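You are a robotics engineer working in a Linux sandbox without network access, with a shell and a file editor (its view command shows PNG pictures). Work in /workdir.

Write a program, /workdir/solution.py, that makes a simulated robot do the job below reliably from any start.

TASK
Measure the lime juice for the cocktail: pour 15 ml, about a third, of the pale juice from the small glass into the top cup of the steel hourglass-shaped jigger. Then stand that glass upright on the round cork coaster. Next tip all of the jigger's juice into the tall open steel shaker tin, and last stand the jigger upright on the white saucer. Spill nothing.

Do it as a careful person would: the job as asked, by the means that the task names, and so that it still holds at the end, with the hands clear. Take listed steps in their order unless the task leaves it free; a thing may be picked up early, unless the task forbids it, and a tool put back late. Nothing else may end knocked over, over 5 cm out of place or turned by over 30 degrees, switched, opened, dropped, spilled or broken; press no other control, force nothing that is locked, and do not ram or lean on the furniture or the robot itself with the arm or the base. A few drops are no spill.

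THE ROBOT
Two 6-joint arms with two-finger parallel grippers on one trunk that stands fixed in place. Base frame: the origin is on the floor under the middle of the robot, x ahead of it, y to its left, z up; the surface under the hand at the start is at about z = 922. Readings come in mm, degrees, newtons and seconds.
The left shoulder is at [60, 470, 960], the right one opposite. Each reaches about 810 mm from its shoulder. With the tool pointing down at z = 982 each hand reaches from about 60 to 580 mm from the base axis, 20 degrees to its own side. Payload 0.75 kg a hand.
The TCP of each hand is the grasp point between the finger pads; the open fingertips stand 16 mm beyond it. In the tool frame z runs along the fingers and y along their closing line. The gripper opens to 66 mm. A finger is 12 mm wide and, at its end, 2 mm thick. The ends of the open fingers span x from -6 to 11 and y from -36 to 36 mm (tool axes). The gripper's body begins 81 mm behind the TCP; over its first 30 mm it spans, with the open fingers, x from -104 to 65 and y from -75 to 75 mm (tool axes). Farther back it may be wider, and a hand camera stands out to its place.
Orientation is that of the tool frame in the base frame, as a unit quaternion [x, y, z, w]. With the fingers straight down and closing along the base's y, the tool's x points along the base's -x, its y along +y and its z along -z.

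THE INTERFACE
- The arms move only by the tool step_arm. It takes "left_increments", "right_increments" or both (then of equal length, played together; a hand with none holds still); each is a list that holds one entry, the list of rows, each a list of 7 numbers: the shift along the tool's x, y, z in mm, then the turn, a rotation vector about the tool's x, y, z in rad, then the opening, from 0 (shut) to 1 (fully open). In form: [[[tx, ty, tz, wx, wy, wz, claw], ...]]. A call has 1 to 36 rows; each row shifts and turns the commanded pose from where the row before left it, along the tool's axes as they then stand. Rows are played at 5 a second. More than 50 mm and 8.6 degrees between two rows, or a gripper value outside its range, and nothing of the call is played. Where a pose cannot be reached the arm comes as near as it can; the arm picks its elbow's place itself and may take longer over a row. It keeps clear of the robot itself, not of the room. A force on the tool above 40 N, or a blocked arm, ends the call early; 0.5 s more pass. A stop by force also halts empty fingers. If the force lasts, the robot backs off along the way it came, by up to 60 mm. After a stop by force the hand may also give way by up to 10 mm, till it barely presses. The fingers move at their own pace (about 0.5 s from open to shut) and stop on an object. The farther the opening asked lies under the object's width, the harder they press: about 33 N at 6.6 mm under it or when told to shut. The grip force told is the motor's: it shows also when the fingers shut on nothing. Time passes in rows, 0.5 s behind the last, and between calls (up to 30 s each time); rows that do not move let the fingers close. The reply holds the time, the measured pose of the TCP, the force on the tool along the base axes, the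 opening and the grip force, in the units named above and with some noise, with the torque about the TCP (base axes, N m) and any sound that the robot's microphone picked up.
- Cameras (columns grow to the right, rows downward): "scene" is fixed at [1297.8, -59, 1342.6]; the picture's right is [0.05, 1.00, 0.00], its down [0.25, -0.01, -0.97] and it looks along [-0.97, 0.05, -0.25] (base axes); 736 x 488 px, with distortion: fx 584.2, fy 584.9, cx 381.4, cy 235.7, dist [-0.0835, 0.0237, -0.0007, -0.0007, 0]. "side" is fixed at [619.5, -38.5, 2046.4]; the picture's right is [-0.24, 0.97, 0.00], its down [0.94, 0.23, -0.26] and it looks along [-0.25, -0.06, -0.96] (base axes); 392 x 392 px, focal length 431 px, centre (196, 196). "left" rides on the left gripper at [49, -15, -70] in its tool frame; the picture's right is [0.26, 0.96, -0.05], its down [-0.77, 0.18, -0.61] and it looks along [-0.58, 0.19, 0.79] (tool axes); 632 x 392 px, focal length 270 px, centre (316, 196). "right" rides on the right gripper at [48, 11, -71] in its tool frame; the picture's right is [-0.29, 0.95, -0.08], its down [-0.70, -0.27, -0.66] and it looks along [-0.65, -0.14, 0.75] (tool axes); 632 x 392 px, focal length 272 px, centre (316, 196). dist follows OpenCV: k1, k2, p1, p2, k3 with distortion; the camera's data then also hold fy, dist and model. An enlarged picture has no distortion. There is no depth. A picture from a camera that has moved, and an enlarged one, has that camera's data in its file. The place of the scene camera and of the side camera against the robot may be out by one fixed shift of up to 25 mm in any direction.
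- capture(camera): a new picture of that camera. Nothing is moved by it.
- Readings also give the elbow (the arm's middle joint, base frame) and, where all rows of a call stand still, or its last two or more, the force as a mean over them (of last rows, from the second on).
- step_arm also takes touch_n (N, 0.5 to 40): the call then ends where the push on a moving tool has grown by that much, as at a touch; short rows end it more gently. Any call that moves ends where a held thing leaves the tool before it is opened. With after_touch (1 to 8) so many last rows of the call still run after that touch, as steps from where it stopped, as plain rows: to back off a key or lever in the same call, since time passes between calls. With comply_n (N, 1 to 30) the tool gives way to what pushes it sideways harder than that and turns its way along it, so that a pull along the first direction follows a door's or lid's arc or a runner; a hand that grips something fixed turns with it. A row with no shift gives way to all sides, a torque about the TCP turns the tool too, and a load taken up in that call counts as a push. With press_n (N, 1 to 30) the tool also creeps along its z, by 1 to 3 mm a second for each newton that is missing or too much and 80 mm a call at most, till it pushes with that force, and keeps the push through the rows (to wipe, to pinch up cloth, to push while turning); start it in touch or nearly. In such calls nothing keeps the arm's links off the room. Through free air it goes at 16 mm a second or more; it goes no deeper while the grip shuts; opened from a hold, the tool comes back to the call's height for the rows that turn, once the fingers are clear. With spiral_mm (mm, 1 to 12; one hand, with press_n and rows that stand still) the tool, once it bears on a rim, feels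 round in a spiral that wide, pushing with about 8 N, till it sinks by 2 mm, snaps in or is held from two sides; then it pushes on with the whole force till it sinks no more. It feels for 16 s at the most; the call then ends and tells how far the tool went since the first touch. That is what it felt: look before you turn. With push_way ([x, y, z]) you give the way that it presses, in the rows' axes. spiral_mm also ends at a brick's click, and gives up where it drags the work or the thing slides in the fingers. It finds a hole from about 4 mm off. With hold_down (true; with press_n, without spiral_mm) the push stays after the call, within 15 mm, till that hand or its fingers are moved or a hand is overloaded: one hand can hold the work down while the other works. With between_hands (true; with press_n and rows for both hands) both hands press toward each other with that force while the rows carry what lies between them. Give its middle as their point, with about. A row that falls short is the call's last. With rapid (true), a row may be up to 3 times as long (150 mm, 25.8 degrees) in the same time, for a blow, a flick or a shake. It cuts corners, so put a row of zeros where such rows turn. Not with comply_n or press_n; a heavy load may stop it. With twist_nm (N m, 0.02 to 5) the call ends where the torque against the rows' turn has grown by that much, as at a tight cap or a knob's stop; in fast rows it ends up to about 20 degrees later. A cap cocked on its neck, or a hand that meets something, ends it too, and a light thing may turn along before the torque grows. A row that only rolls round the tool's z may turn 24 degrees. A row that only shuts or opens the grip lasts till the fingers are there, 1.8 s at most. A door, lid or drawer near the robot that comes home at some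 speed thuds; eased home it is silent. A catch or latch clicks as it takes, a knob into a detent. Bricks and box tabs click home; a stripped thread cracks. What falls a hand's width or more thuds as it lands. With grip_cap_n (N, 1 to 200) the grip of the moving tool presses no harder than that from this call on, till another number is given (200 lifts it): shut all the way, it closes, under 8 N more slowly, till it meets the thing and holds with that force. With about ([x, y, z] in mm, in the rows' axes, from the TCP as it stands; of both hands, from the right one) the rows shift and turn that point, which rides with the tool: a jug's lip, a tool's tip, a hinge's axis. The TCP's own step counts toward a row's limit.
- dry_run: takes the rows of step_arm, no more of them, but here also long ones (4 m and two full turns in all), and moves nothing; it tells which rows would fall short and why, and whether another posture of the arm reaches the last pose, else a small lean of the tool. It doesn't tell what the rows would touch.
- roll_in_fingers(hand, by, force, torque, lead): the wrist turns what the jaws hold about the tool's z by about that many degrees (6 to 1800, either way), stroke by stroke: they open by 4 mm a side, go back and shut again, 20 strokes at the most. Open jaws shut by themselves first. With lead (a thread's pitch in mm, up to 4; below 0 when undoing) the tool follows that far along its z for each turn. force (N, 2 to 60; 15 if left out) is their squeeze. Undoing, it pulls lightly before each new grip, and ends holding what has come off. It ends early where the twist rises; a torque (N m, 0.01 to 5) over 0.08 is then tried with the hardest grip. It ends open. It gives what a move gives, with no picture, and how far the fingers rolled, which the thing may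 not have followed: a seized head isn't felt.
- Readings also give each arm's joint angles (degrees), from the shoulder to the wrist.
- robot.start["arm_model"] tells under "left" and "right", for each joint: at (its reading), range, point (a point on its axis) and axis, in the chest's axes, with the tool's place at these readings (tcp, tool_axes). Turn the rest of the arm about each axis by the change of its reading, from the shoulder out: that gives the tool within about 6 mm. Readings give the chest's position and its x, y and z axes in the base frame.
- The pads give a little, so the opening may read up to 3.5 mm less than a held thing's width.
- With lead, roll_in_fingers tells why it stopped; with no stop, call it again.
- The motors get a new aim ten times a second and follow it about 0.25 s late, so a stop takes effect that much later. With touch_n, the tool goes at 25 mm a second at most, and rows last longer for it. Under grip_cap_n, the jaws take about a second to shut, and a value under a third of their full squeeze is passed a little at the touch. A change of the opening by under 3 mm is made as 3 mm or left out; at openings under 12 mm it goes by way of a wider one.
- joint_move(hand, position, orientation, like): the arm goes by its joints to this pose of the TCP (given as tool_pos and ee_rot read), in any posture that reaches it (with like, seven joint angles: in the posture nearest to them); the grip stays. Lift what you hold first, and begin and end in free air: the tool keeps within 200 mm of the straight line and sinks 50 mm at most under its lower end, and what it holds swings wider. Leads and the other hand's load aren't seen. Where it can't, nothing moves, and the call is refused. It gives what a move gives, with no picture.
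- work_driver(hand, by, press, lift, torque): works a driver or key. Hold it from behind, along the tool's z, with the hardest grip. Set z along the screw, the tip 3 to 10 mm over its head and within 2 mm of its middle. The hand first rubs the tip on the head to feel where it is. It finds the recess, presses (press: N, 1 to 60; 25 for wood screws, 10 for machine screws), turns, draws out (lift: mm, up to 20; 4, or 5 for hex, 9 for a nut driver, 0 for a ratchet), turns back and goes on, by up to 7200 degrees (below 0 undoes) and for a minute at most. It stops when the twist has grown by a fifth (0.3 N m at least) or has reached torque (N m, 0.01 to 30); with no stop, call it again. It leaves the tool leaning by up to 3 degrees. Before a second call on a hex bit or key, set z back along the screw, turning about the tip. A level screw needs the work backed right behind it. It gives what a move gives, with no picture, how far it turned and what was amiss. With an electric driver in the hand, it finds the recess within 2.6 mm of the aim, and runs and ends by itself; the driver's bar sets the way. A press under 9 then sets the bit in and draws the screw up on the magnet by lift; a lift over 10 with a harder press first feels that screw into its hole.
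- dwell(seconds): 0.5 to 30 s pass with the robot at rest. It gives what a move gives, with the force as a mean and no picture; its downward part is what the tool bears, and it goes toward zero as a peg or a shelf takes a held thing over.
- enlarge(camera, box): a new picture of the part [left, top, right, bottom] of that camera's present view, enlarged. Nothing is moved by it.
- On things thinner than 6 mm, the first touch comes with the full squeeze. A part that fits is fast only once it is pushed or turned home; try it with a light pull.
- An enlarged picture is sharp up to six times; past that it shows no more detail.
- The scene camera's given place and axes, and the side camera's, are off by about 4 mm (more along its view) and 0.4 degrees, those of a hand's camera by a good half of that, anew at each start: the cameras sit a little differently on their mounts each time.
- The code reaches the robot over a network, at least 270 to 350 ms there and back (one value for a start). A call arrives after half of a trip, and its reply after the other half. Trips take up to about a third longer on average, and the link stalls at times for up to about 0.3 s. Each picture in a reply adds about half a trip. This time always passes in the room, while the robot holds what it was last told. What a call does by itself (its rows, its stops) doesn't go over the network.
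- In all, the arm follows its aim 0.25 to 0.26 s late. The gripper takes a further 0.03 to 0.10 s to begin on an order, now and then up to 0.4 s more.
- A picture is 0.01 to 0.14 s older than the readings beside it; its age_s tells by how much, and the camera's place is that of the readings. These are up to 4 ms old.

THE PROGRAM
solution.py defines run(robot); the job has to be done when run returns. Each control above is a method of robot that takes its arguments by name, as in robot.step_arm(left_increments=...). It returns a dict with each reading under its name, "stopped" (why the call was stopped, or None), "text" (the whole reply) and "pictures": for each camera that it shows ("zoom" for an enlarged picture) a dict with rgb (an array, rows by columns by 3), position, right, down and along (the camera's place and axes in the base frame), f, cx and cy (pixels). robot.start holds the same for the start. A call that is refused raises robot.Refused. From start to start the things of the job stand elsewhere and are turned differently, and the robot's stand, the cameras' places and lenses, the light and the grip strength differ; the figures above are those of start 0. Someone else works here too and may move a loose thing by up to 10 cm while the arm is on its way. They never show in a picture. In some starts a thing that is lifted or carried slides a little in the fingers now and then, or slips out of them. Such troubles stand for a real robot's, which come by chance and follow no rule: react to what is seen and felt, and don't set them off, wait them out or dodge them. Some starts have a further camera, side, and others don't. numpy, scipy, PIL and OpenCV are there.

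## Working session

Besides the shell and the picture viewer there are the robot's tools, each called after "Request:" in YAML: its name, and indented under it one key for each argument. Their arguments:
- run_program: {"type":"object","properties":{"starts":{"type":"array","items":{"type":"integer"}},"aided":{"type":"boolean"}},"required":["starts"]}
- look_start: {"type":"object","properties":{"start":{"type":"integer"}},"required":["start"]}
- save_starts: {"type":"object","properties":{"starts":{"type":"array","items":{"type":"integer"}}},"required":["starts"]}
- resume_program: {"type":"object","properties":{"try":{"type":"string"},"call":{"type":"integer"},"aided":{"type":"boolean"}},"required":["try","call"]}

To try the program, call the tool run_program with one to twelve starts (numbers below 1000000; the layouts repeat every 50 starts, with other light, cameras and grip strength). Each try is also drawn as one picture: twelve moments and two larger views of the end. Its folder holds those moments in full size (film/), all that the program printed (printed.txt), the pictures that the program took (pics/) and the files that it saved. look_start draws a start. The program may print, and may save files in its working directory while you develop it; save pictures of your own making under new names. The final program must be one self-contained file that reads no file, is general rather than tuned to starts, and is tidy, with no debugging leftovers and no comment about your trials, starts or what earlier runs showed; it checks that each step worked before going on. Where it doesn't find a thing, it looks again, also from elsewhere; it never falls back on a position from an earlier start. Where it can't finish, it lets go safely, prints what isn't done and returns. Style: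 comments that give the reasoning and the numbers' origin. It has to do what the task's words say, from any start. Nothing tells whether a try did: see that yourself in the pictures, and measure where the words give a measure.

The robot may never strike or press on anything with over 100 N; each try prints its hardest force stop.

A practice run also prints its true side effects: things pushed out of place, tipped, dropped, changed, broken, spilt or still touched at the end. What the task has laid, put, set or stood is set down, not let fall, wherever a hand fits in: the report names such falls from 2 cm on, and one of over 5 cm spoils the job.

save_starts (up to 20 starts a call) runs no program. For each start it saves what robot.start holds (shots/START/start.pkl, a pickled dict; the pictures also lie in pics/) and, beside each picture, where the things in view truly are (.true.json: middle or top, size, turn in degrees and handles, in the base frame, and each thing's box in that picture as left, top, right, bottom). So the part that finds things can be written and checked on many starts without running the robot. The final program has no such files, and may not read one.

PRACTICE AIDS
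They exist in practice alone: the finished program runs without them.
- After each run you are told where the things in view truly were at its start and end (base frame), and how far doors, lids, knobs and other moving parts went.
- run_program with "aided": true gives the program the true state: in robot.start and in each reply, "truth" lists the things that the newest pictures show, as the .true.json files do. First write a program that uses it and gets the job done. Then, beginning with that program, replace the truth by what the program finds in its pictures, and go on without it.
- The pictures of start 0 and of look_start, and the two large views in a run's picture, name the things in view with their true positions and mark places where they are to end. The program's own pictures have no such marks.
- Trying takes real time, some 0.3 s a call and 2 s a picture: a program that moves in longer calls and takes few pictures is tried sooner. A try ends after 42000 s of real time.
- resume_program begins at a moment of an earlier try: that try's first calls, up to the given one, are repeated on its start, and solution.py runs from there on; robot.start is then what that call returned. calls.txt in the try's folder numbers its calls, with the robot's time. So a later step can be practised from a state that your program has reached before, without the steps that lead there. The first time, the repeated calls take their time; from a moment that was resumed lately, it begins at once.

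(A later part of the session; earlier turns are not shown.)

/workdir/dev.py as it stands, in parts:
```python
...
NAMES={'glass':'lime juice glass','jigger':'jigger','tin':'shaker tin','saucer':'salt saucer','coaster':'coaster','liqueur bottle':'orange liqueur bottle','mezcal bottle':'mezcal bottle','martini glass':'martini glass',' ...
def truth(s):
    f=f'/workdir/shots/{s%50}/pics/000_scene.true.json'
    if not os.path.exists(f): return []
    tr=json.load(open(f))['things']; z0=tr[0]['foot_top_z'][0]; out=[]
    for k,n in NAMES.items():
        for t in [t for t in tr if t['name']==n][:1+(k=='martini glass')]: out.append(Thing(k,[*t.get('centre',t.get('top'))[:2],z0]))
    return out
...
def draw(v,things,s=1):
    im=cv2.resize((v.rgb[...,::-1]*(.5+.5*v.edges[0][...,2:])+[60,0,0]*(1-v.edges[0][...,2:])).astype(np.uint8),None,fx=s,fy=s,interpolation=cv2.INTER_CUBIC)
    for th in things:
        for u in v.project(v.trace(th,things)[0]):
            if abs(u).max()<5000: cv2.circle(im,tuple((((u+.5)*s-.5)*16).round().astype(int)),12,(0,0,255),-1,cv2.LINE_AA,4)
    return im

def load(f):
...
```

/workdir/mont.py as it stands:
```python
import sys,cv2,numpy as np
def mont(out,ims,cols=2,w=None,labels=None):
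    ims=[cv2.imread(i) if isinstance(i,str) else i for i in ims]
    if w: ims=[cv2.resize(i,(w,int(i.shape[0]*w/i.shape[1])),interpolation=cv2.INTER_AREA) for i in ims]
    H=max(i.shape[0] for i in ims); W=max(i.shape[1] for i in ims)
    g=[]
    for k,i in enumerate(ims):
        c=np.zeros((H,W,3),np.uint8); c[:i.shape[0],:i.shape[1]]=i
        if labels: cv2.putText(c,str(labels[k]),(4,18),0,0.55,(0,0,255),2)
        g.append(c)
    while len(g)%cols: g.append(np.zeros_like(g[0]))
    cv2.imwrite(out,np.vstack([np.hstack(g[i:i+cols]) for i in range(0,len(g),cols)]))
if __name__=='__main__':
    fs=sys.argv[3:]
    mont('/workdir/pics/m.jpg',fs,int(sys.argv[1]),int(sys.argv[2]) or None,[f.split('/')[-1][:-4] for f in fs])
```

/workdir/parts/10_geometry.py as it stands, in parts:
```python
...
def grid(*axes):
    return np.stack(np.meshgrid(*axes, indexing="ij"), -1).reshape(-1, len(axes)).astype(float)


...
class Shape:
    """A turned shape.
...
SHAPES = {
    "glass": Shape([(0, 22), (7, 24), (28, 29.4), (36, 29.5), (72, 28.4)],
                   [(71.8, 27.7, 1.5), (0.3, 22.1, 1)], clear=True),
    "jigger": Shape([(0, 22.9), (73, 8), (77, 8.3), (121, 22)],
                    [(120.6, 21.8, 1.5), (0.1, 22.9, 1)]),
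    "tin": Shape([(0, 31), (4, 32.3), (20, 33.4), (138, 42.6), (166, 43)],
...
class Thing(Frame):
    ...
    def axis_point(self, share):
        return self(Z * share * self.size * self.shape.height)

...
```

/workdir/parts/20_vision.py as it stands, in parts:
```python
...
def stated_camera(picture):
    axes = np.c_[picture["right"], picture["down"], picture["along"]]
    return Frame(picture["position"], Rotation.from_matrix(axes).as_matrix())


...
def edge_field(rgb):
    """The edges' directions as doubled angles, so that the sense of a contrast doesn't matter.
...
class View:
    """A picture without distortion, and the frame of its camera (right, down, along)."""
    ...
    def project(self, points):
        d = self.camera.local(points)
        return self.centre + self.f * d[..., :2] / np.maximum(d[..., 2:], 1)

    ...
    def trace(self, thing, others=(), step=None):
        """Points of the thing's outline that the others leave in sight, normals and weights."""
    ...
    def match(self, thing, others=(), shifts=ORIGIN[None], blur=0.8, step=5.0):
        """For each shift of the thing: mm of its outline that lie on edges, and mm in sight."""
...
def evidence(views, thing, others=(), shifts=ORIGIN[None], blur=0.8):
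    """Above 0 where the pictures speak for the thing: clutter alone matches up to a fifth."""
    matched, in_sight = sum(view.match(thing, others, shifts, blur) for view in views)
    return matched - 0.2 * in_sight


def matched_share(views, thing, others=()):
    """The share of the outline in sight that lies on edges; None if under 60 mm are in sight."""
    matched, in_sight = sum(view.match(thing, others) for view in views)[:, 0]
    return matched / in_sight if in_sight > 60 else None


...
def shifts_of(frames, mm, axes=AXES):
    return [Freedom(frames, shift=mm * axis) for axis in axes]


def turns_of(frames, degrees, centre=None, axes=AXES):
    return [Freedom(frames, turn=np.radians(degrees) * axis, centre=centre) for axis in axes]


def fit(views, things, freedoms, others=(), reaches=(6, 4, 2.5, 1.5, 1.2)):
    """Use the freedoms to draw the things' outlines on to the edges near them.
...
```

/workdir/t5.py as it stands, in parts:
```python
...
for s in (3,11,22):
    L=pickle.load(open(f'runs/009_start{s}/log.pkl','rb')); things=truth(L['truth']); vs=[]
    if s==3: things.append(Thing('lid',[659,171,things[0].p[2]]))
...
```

View /workdir/pics/m.jpg

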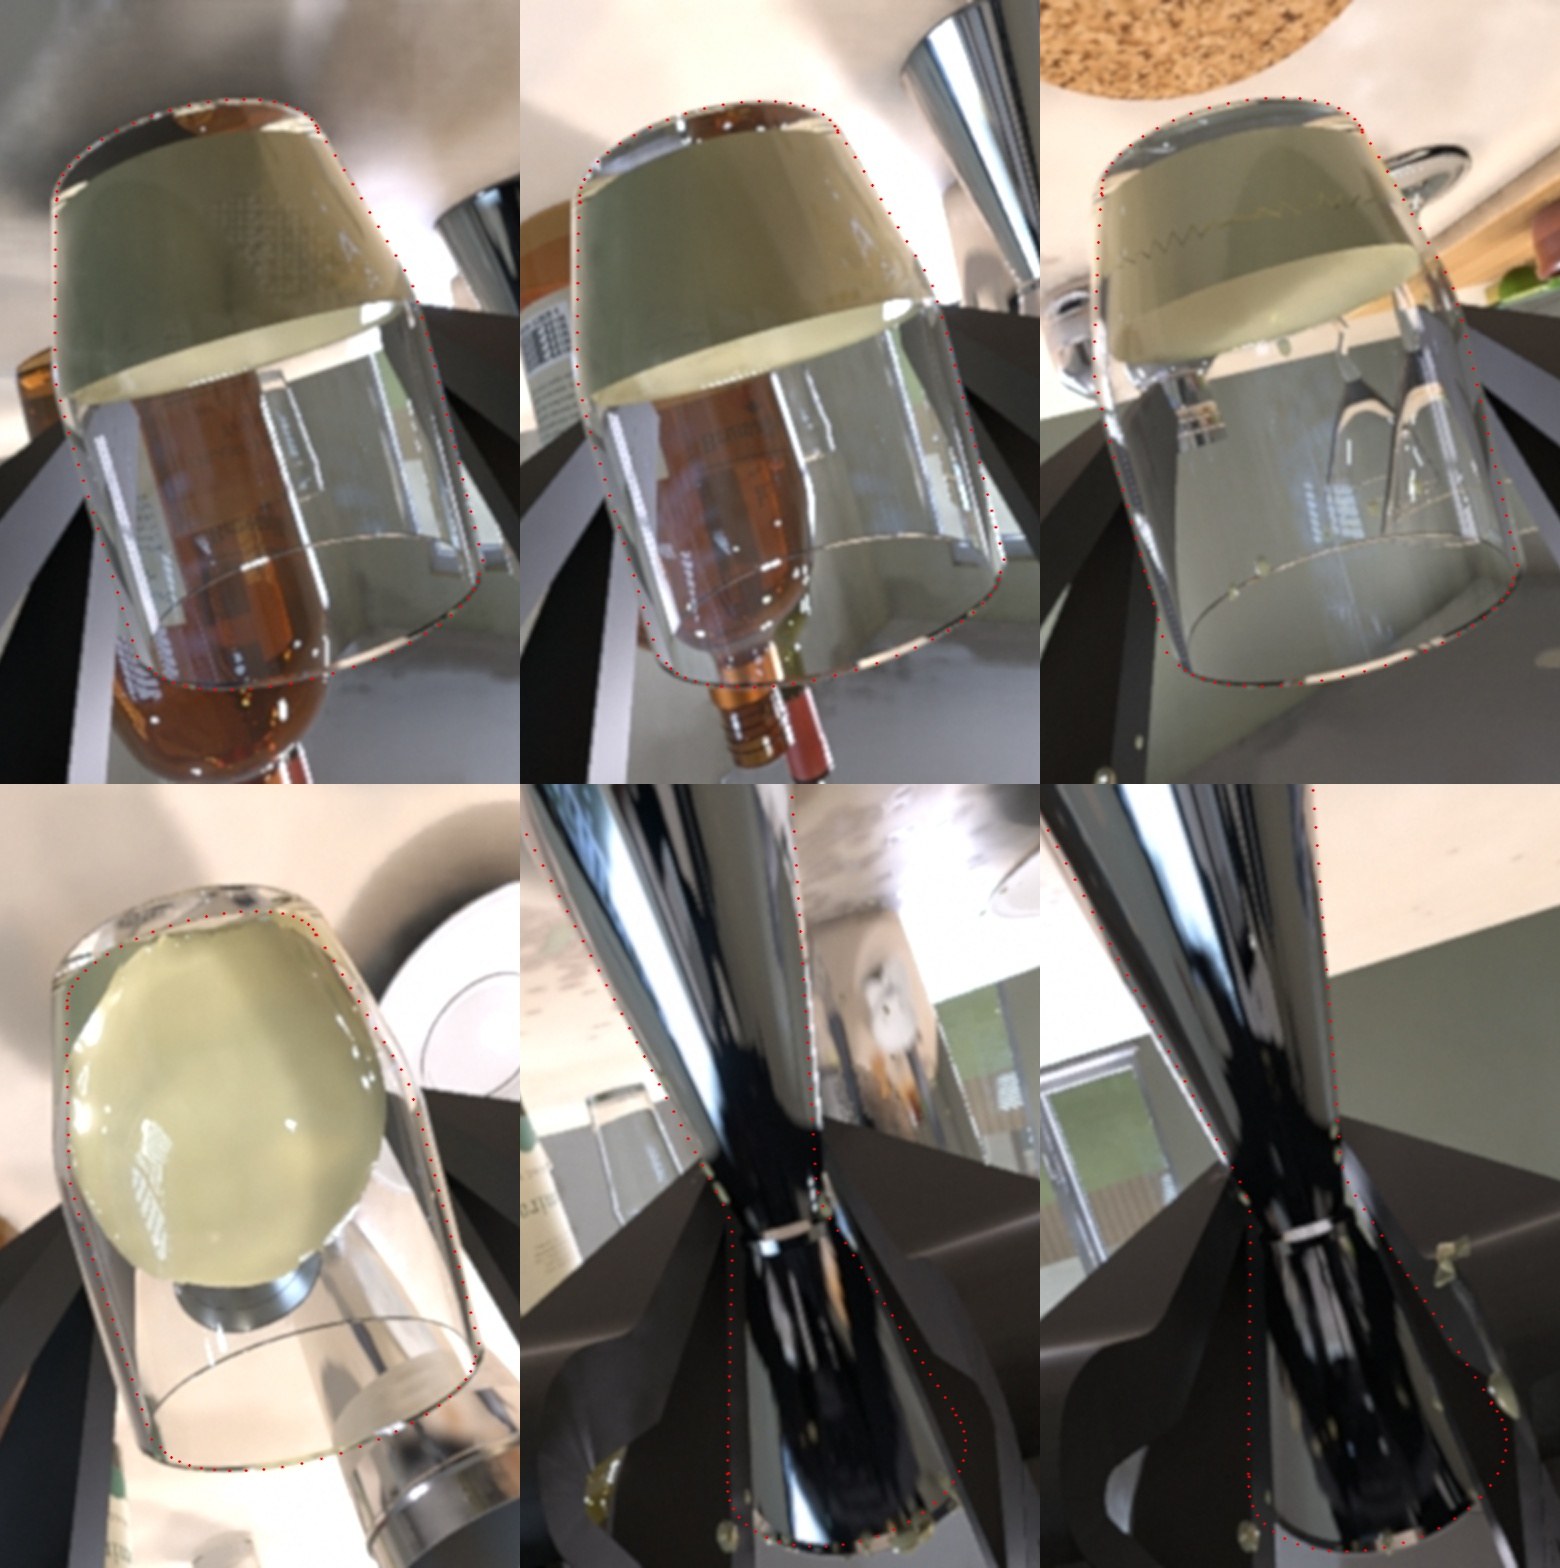

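```bash
cd /workdir && cat > t11.py <<'EOF'
from dev import *
from scipy.optimize import minimize
kind=sys.argv[1]
def shape(x):
    if kind=='glass':
        r0,z1,r1,r2,rr,zf=x; W=[(0,r0),(z1,r1),(72.4,r2)]
        return Shape(W,[(0.2,r0,1),(zf,np.interp(zf,*np.array(W).T),.7)],[(72.2,rr,1.5)],clear=True)
    r0,z1,r1,z2,r2,r3,za,zb=x
    return Shape([(0,r0),(z1,r1),(z2,r2),(121.6,r3)],[(121.4,r3-.1,1.5),(0.1,r0,1),(za,r2+.5,1),(zb,r2+.5,1)])
x=np.array([23,30,29.5,27.3,26.8,4.5] if kind=='glass' else [22.9,74,8,77,8.3,22.1,75,77.])
V=[]
SHAPES[kind]=shape(x)
names=['v015_shut','v016_lift','v075_above','v074_after','v014_at','v013_pre2','v076_left','v020_scene50','v021_R50','v073_R45'] if kind=='glass' else ['v078_pre2','v079_at','v105_left','v020_scene50','v018_L50','v081_lift']
for n in names:
    v=load(f'runs/010_start23/{n}.pkl'); J=v.D[kind]; J.size=1; J.level=None
    if kind=='glass' or 'lift' not in n: v.edges={0:edge_field(v.rgb)}
    V.append((v,J))
for s in (3,11,22):
    L=pickle.load(open(f'runs/009_start{s}/log.pkl','rb'))
    for cam,n,p in L['zooms']:
        if n==NAMES[kind]:
            v=View(p,stated_camera(p)); J=[t for t in truth(s) if t.kind==kind][0]; J.level=None
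            sh=grid(np.arange(-35,35),np.arange(-35,35),[0])@v.camera.R.T; J.p=J.p+sh[evidence([v],J,(),sh,2.0).argmax()]; V.append((v,J))
for v,J in V:
    sh=grid(*[np.arange(-8,8.1,1)]*3); J.p=J.p+sh[evidence([v],J,(),sh,2.0).argmax()]
for it in range(8):
    for v,J in V: fit([v],[J],shifts_of([J],3)+turns_of([J],1,J.axis_point(.6)),reaches=(1.5,1,.7,.5))
    def f(x):
        S=shape(x)
        for v,J in V: J.shape=S
        return -sum(v.match(J,blur=1.2,step=1.5)[0,0] for v,J in V)
    for i in range(len(x)):
        ds=np.linspace(-1,1,11)*(2 if x[i]>29.7 or x[i]<7 else .6); x[i]+=ds[np.argmin([f(x+d*np.eye(len(x))[i]) for d in ds])]
    print(x,f(x))
print(np.array([matched_share([v],J) for v,J in V])*100)
def crop(v,J):
    u=v.project(v.trace(J)[0]); a=np.maximum(u.min(0)-10,0).astype(int)*2; b=(u.max(0)+10).astype(int)*2
    im=draw(v,[J],2)[a[1]:b[1],a[0]:b[0]]; k=330/max(im.shape); return cv2.resize(im,None,fx=k,fy=k,interpolation=cv2.INTER_AREA)
mont(f'pics/{kind}.jpg',[crop(*a) for a in V][:12],6)
EOF
python3 t11.py glass > o1 2>&1 & python3 t11.py jigger > o2 2>&1; wait; cat o1 o2; python3 mont.py 1 1500 pics/glass.jpg pics/jigger.jpg
```

```text
[23.  29.6 29.5 26.9 26.8  4.5] -2795.3575100495527
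[23.  29.  29.5 26.8 26.8  4.5] -2816.561292347222
[23.  28.4 29.6 26.7 26.8  4.5] -2823.118185075166
[23.  28.2 29.6 26.7 26.8  4.5] -2832.46240031322
[23.  28.  29.7 26.7 26.8  4.5] -2832.8284620850977
[23.  28.2 29.7 26.7 26.8  4.5] -2832.617486788888
[23.  28.3 29.7 26.7 26.8  4.5] -2831.872969999755
[23.  28.2 29.7 26.7 26.8  4.5] -2831.616946982622
[50.3 47.3 46.1 44.1 49.8 49.1 44.4 52.6 54.6 46.  68.8 49.9 86.9 53.8 82.  62.1]
[22.7 72.   8.  77.   8.3 22.1 77.  77. ] -2053.1242419885207
[22.5 71.6  8.  77.   8.2 22.1 77.  77. ] -2090.7962003681505
[22.5 71.6  8.  77.   8.2 22.1 77.  77. ] -2102.04310913131
[22.5 71.6  8.  77.   8.2 22.1 77.  77. ] -2100.517593306059
[22.5 71.6  8.  77.   8.2 22.1 77.  77. ] -2099.965794828378
[22.5 71.6  8.  77.   8.2 22.  77.  77. ] -2099.8219189699685
[22.5 71.2  8.  77.   8.2 21.9 77.  77. ] -2104.846104137647
[22.5 71.2  8.  77.   8.2 21.9 77.  77. ] -2108.7945355132388
[54.  50.2 46.6 64.1 50.  60.7 66.6 60.2 62.5 57.7 61.  57.3]
```

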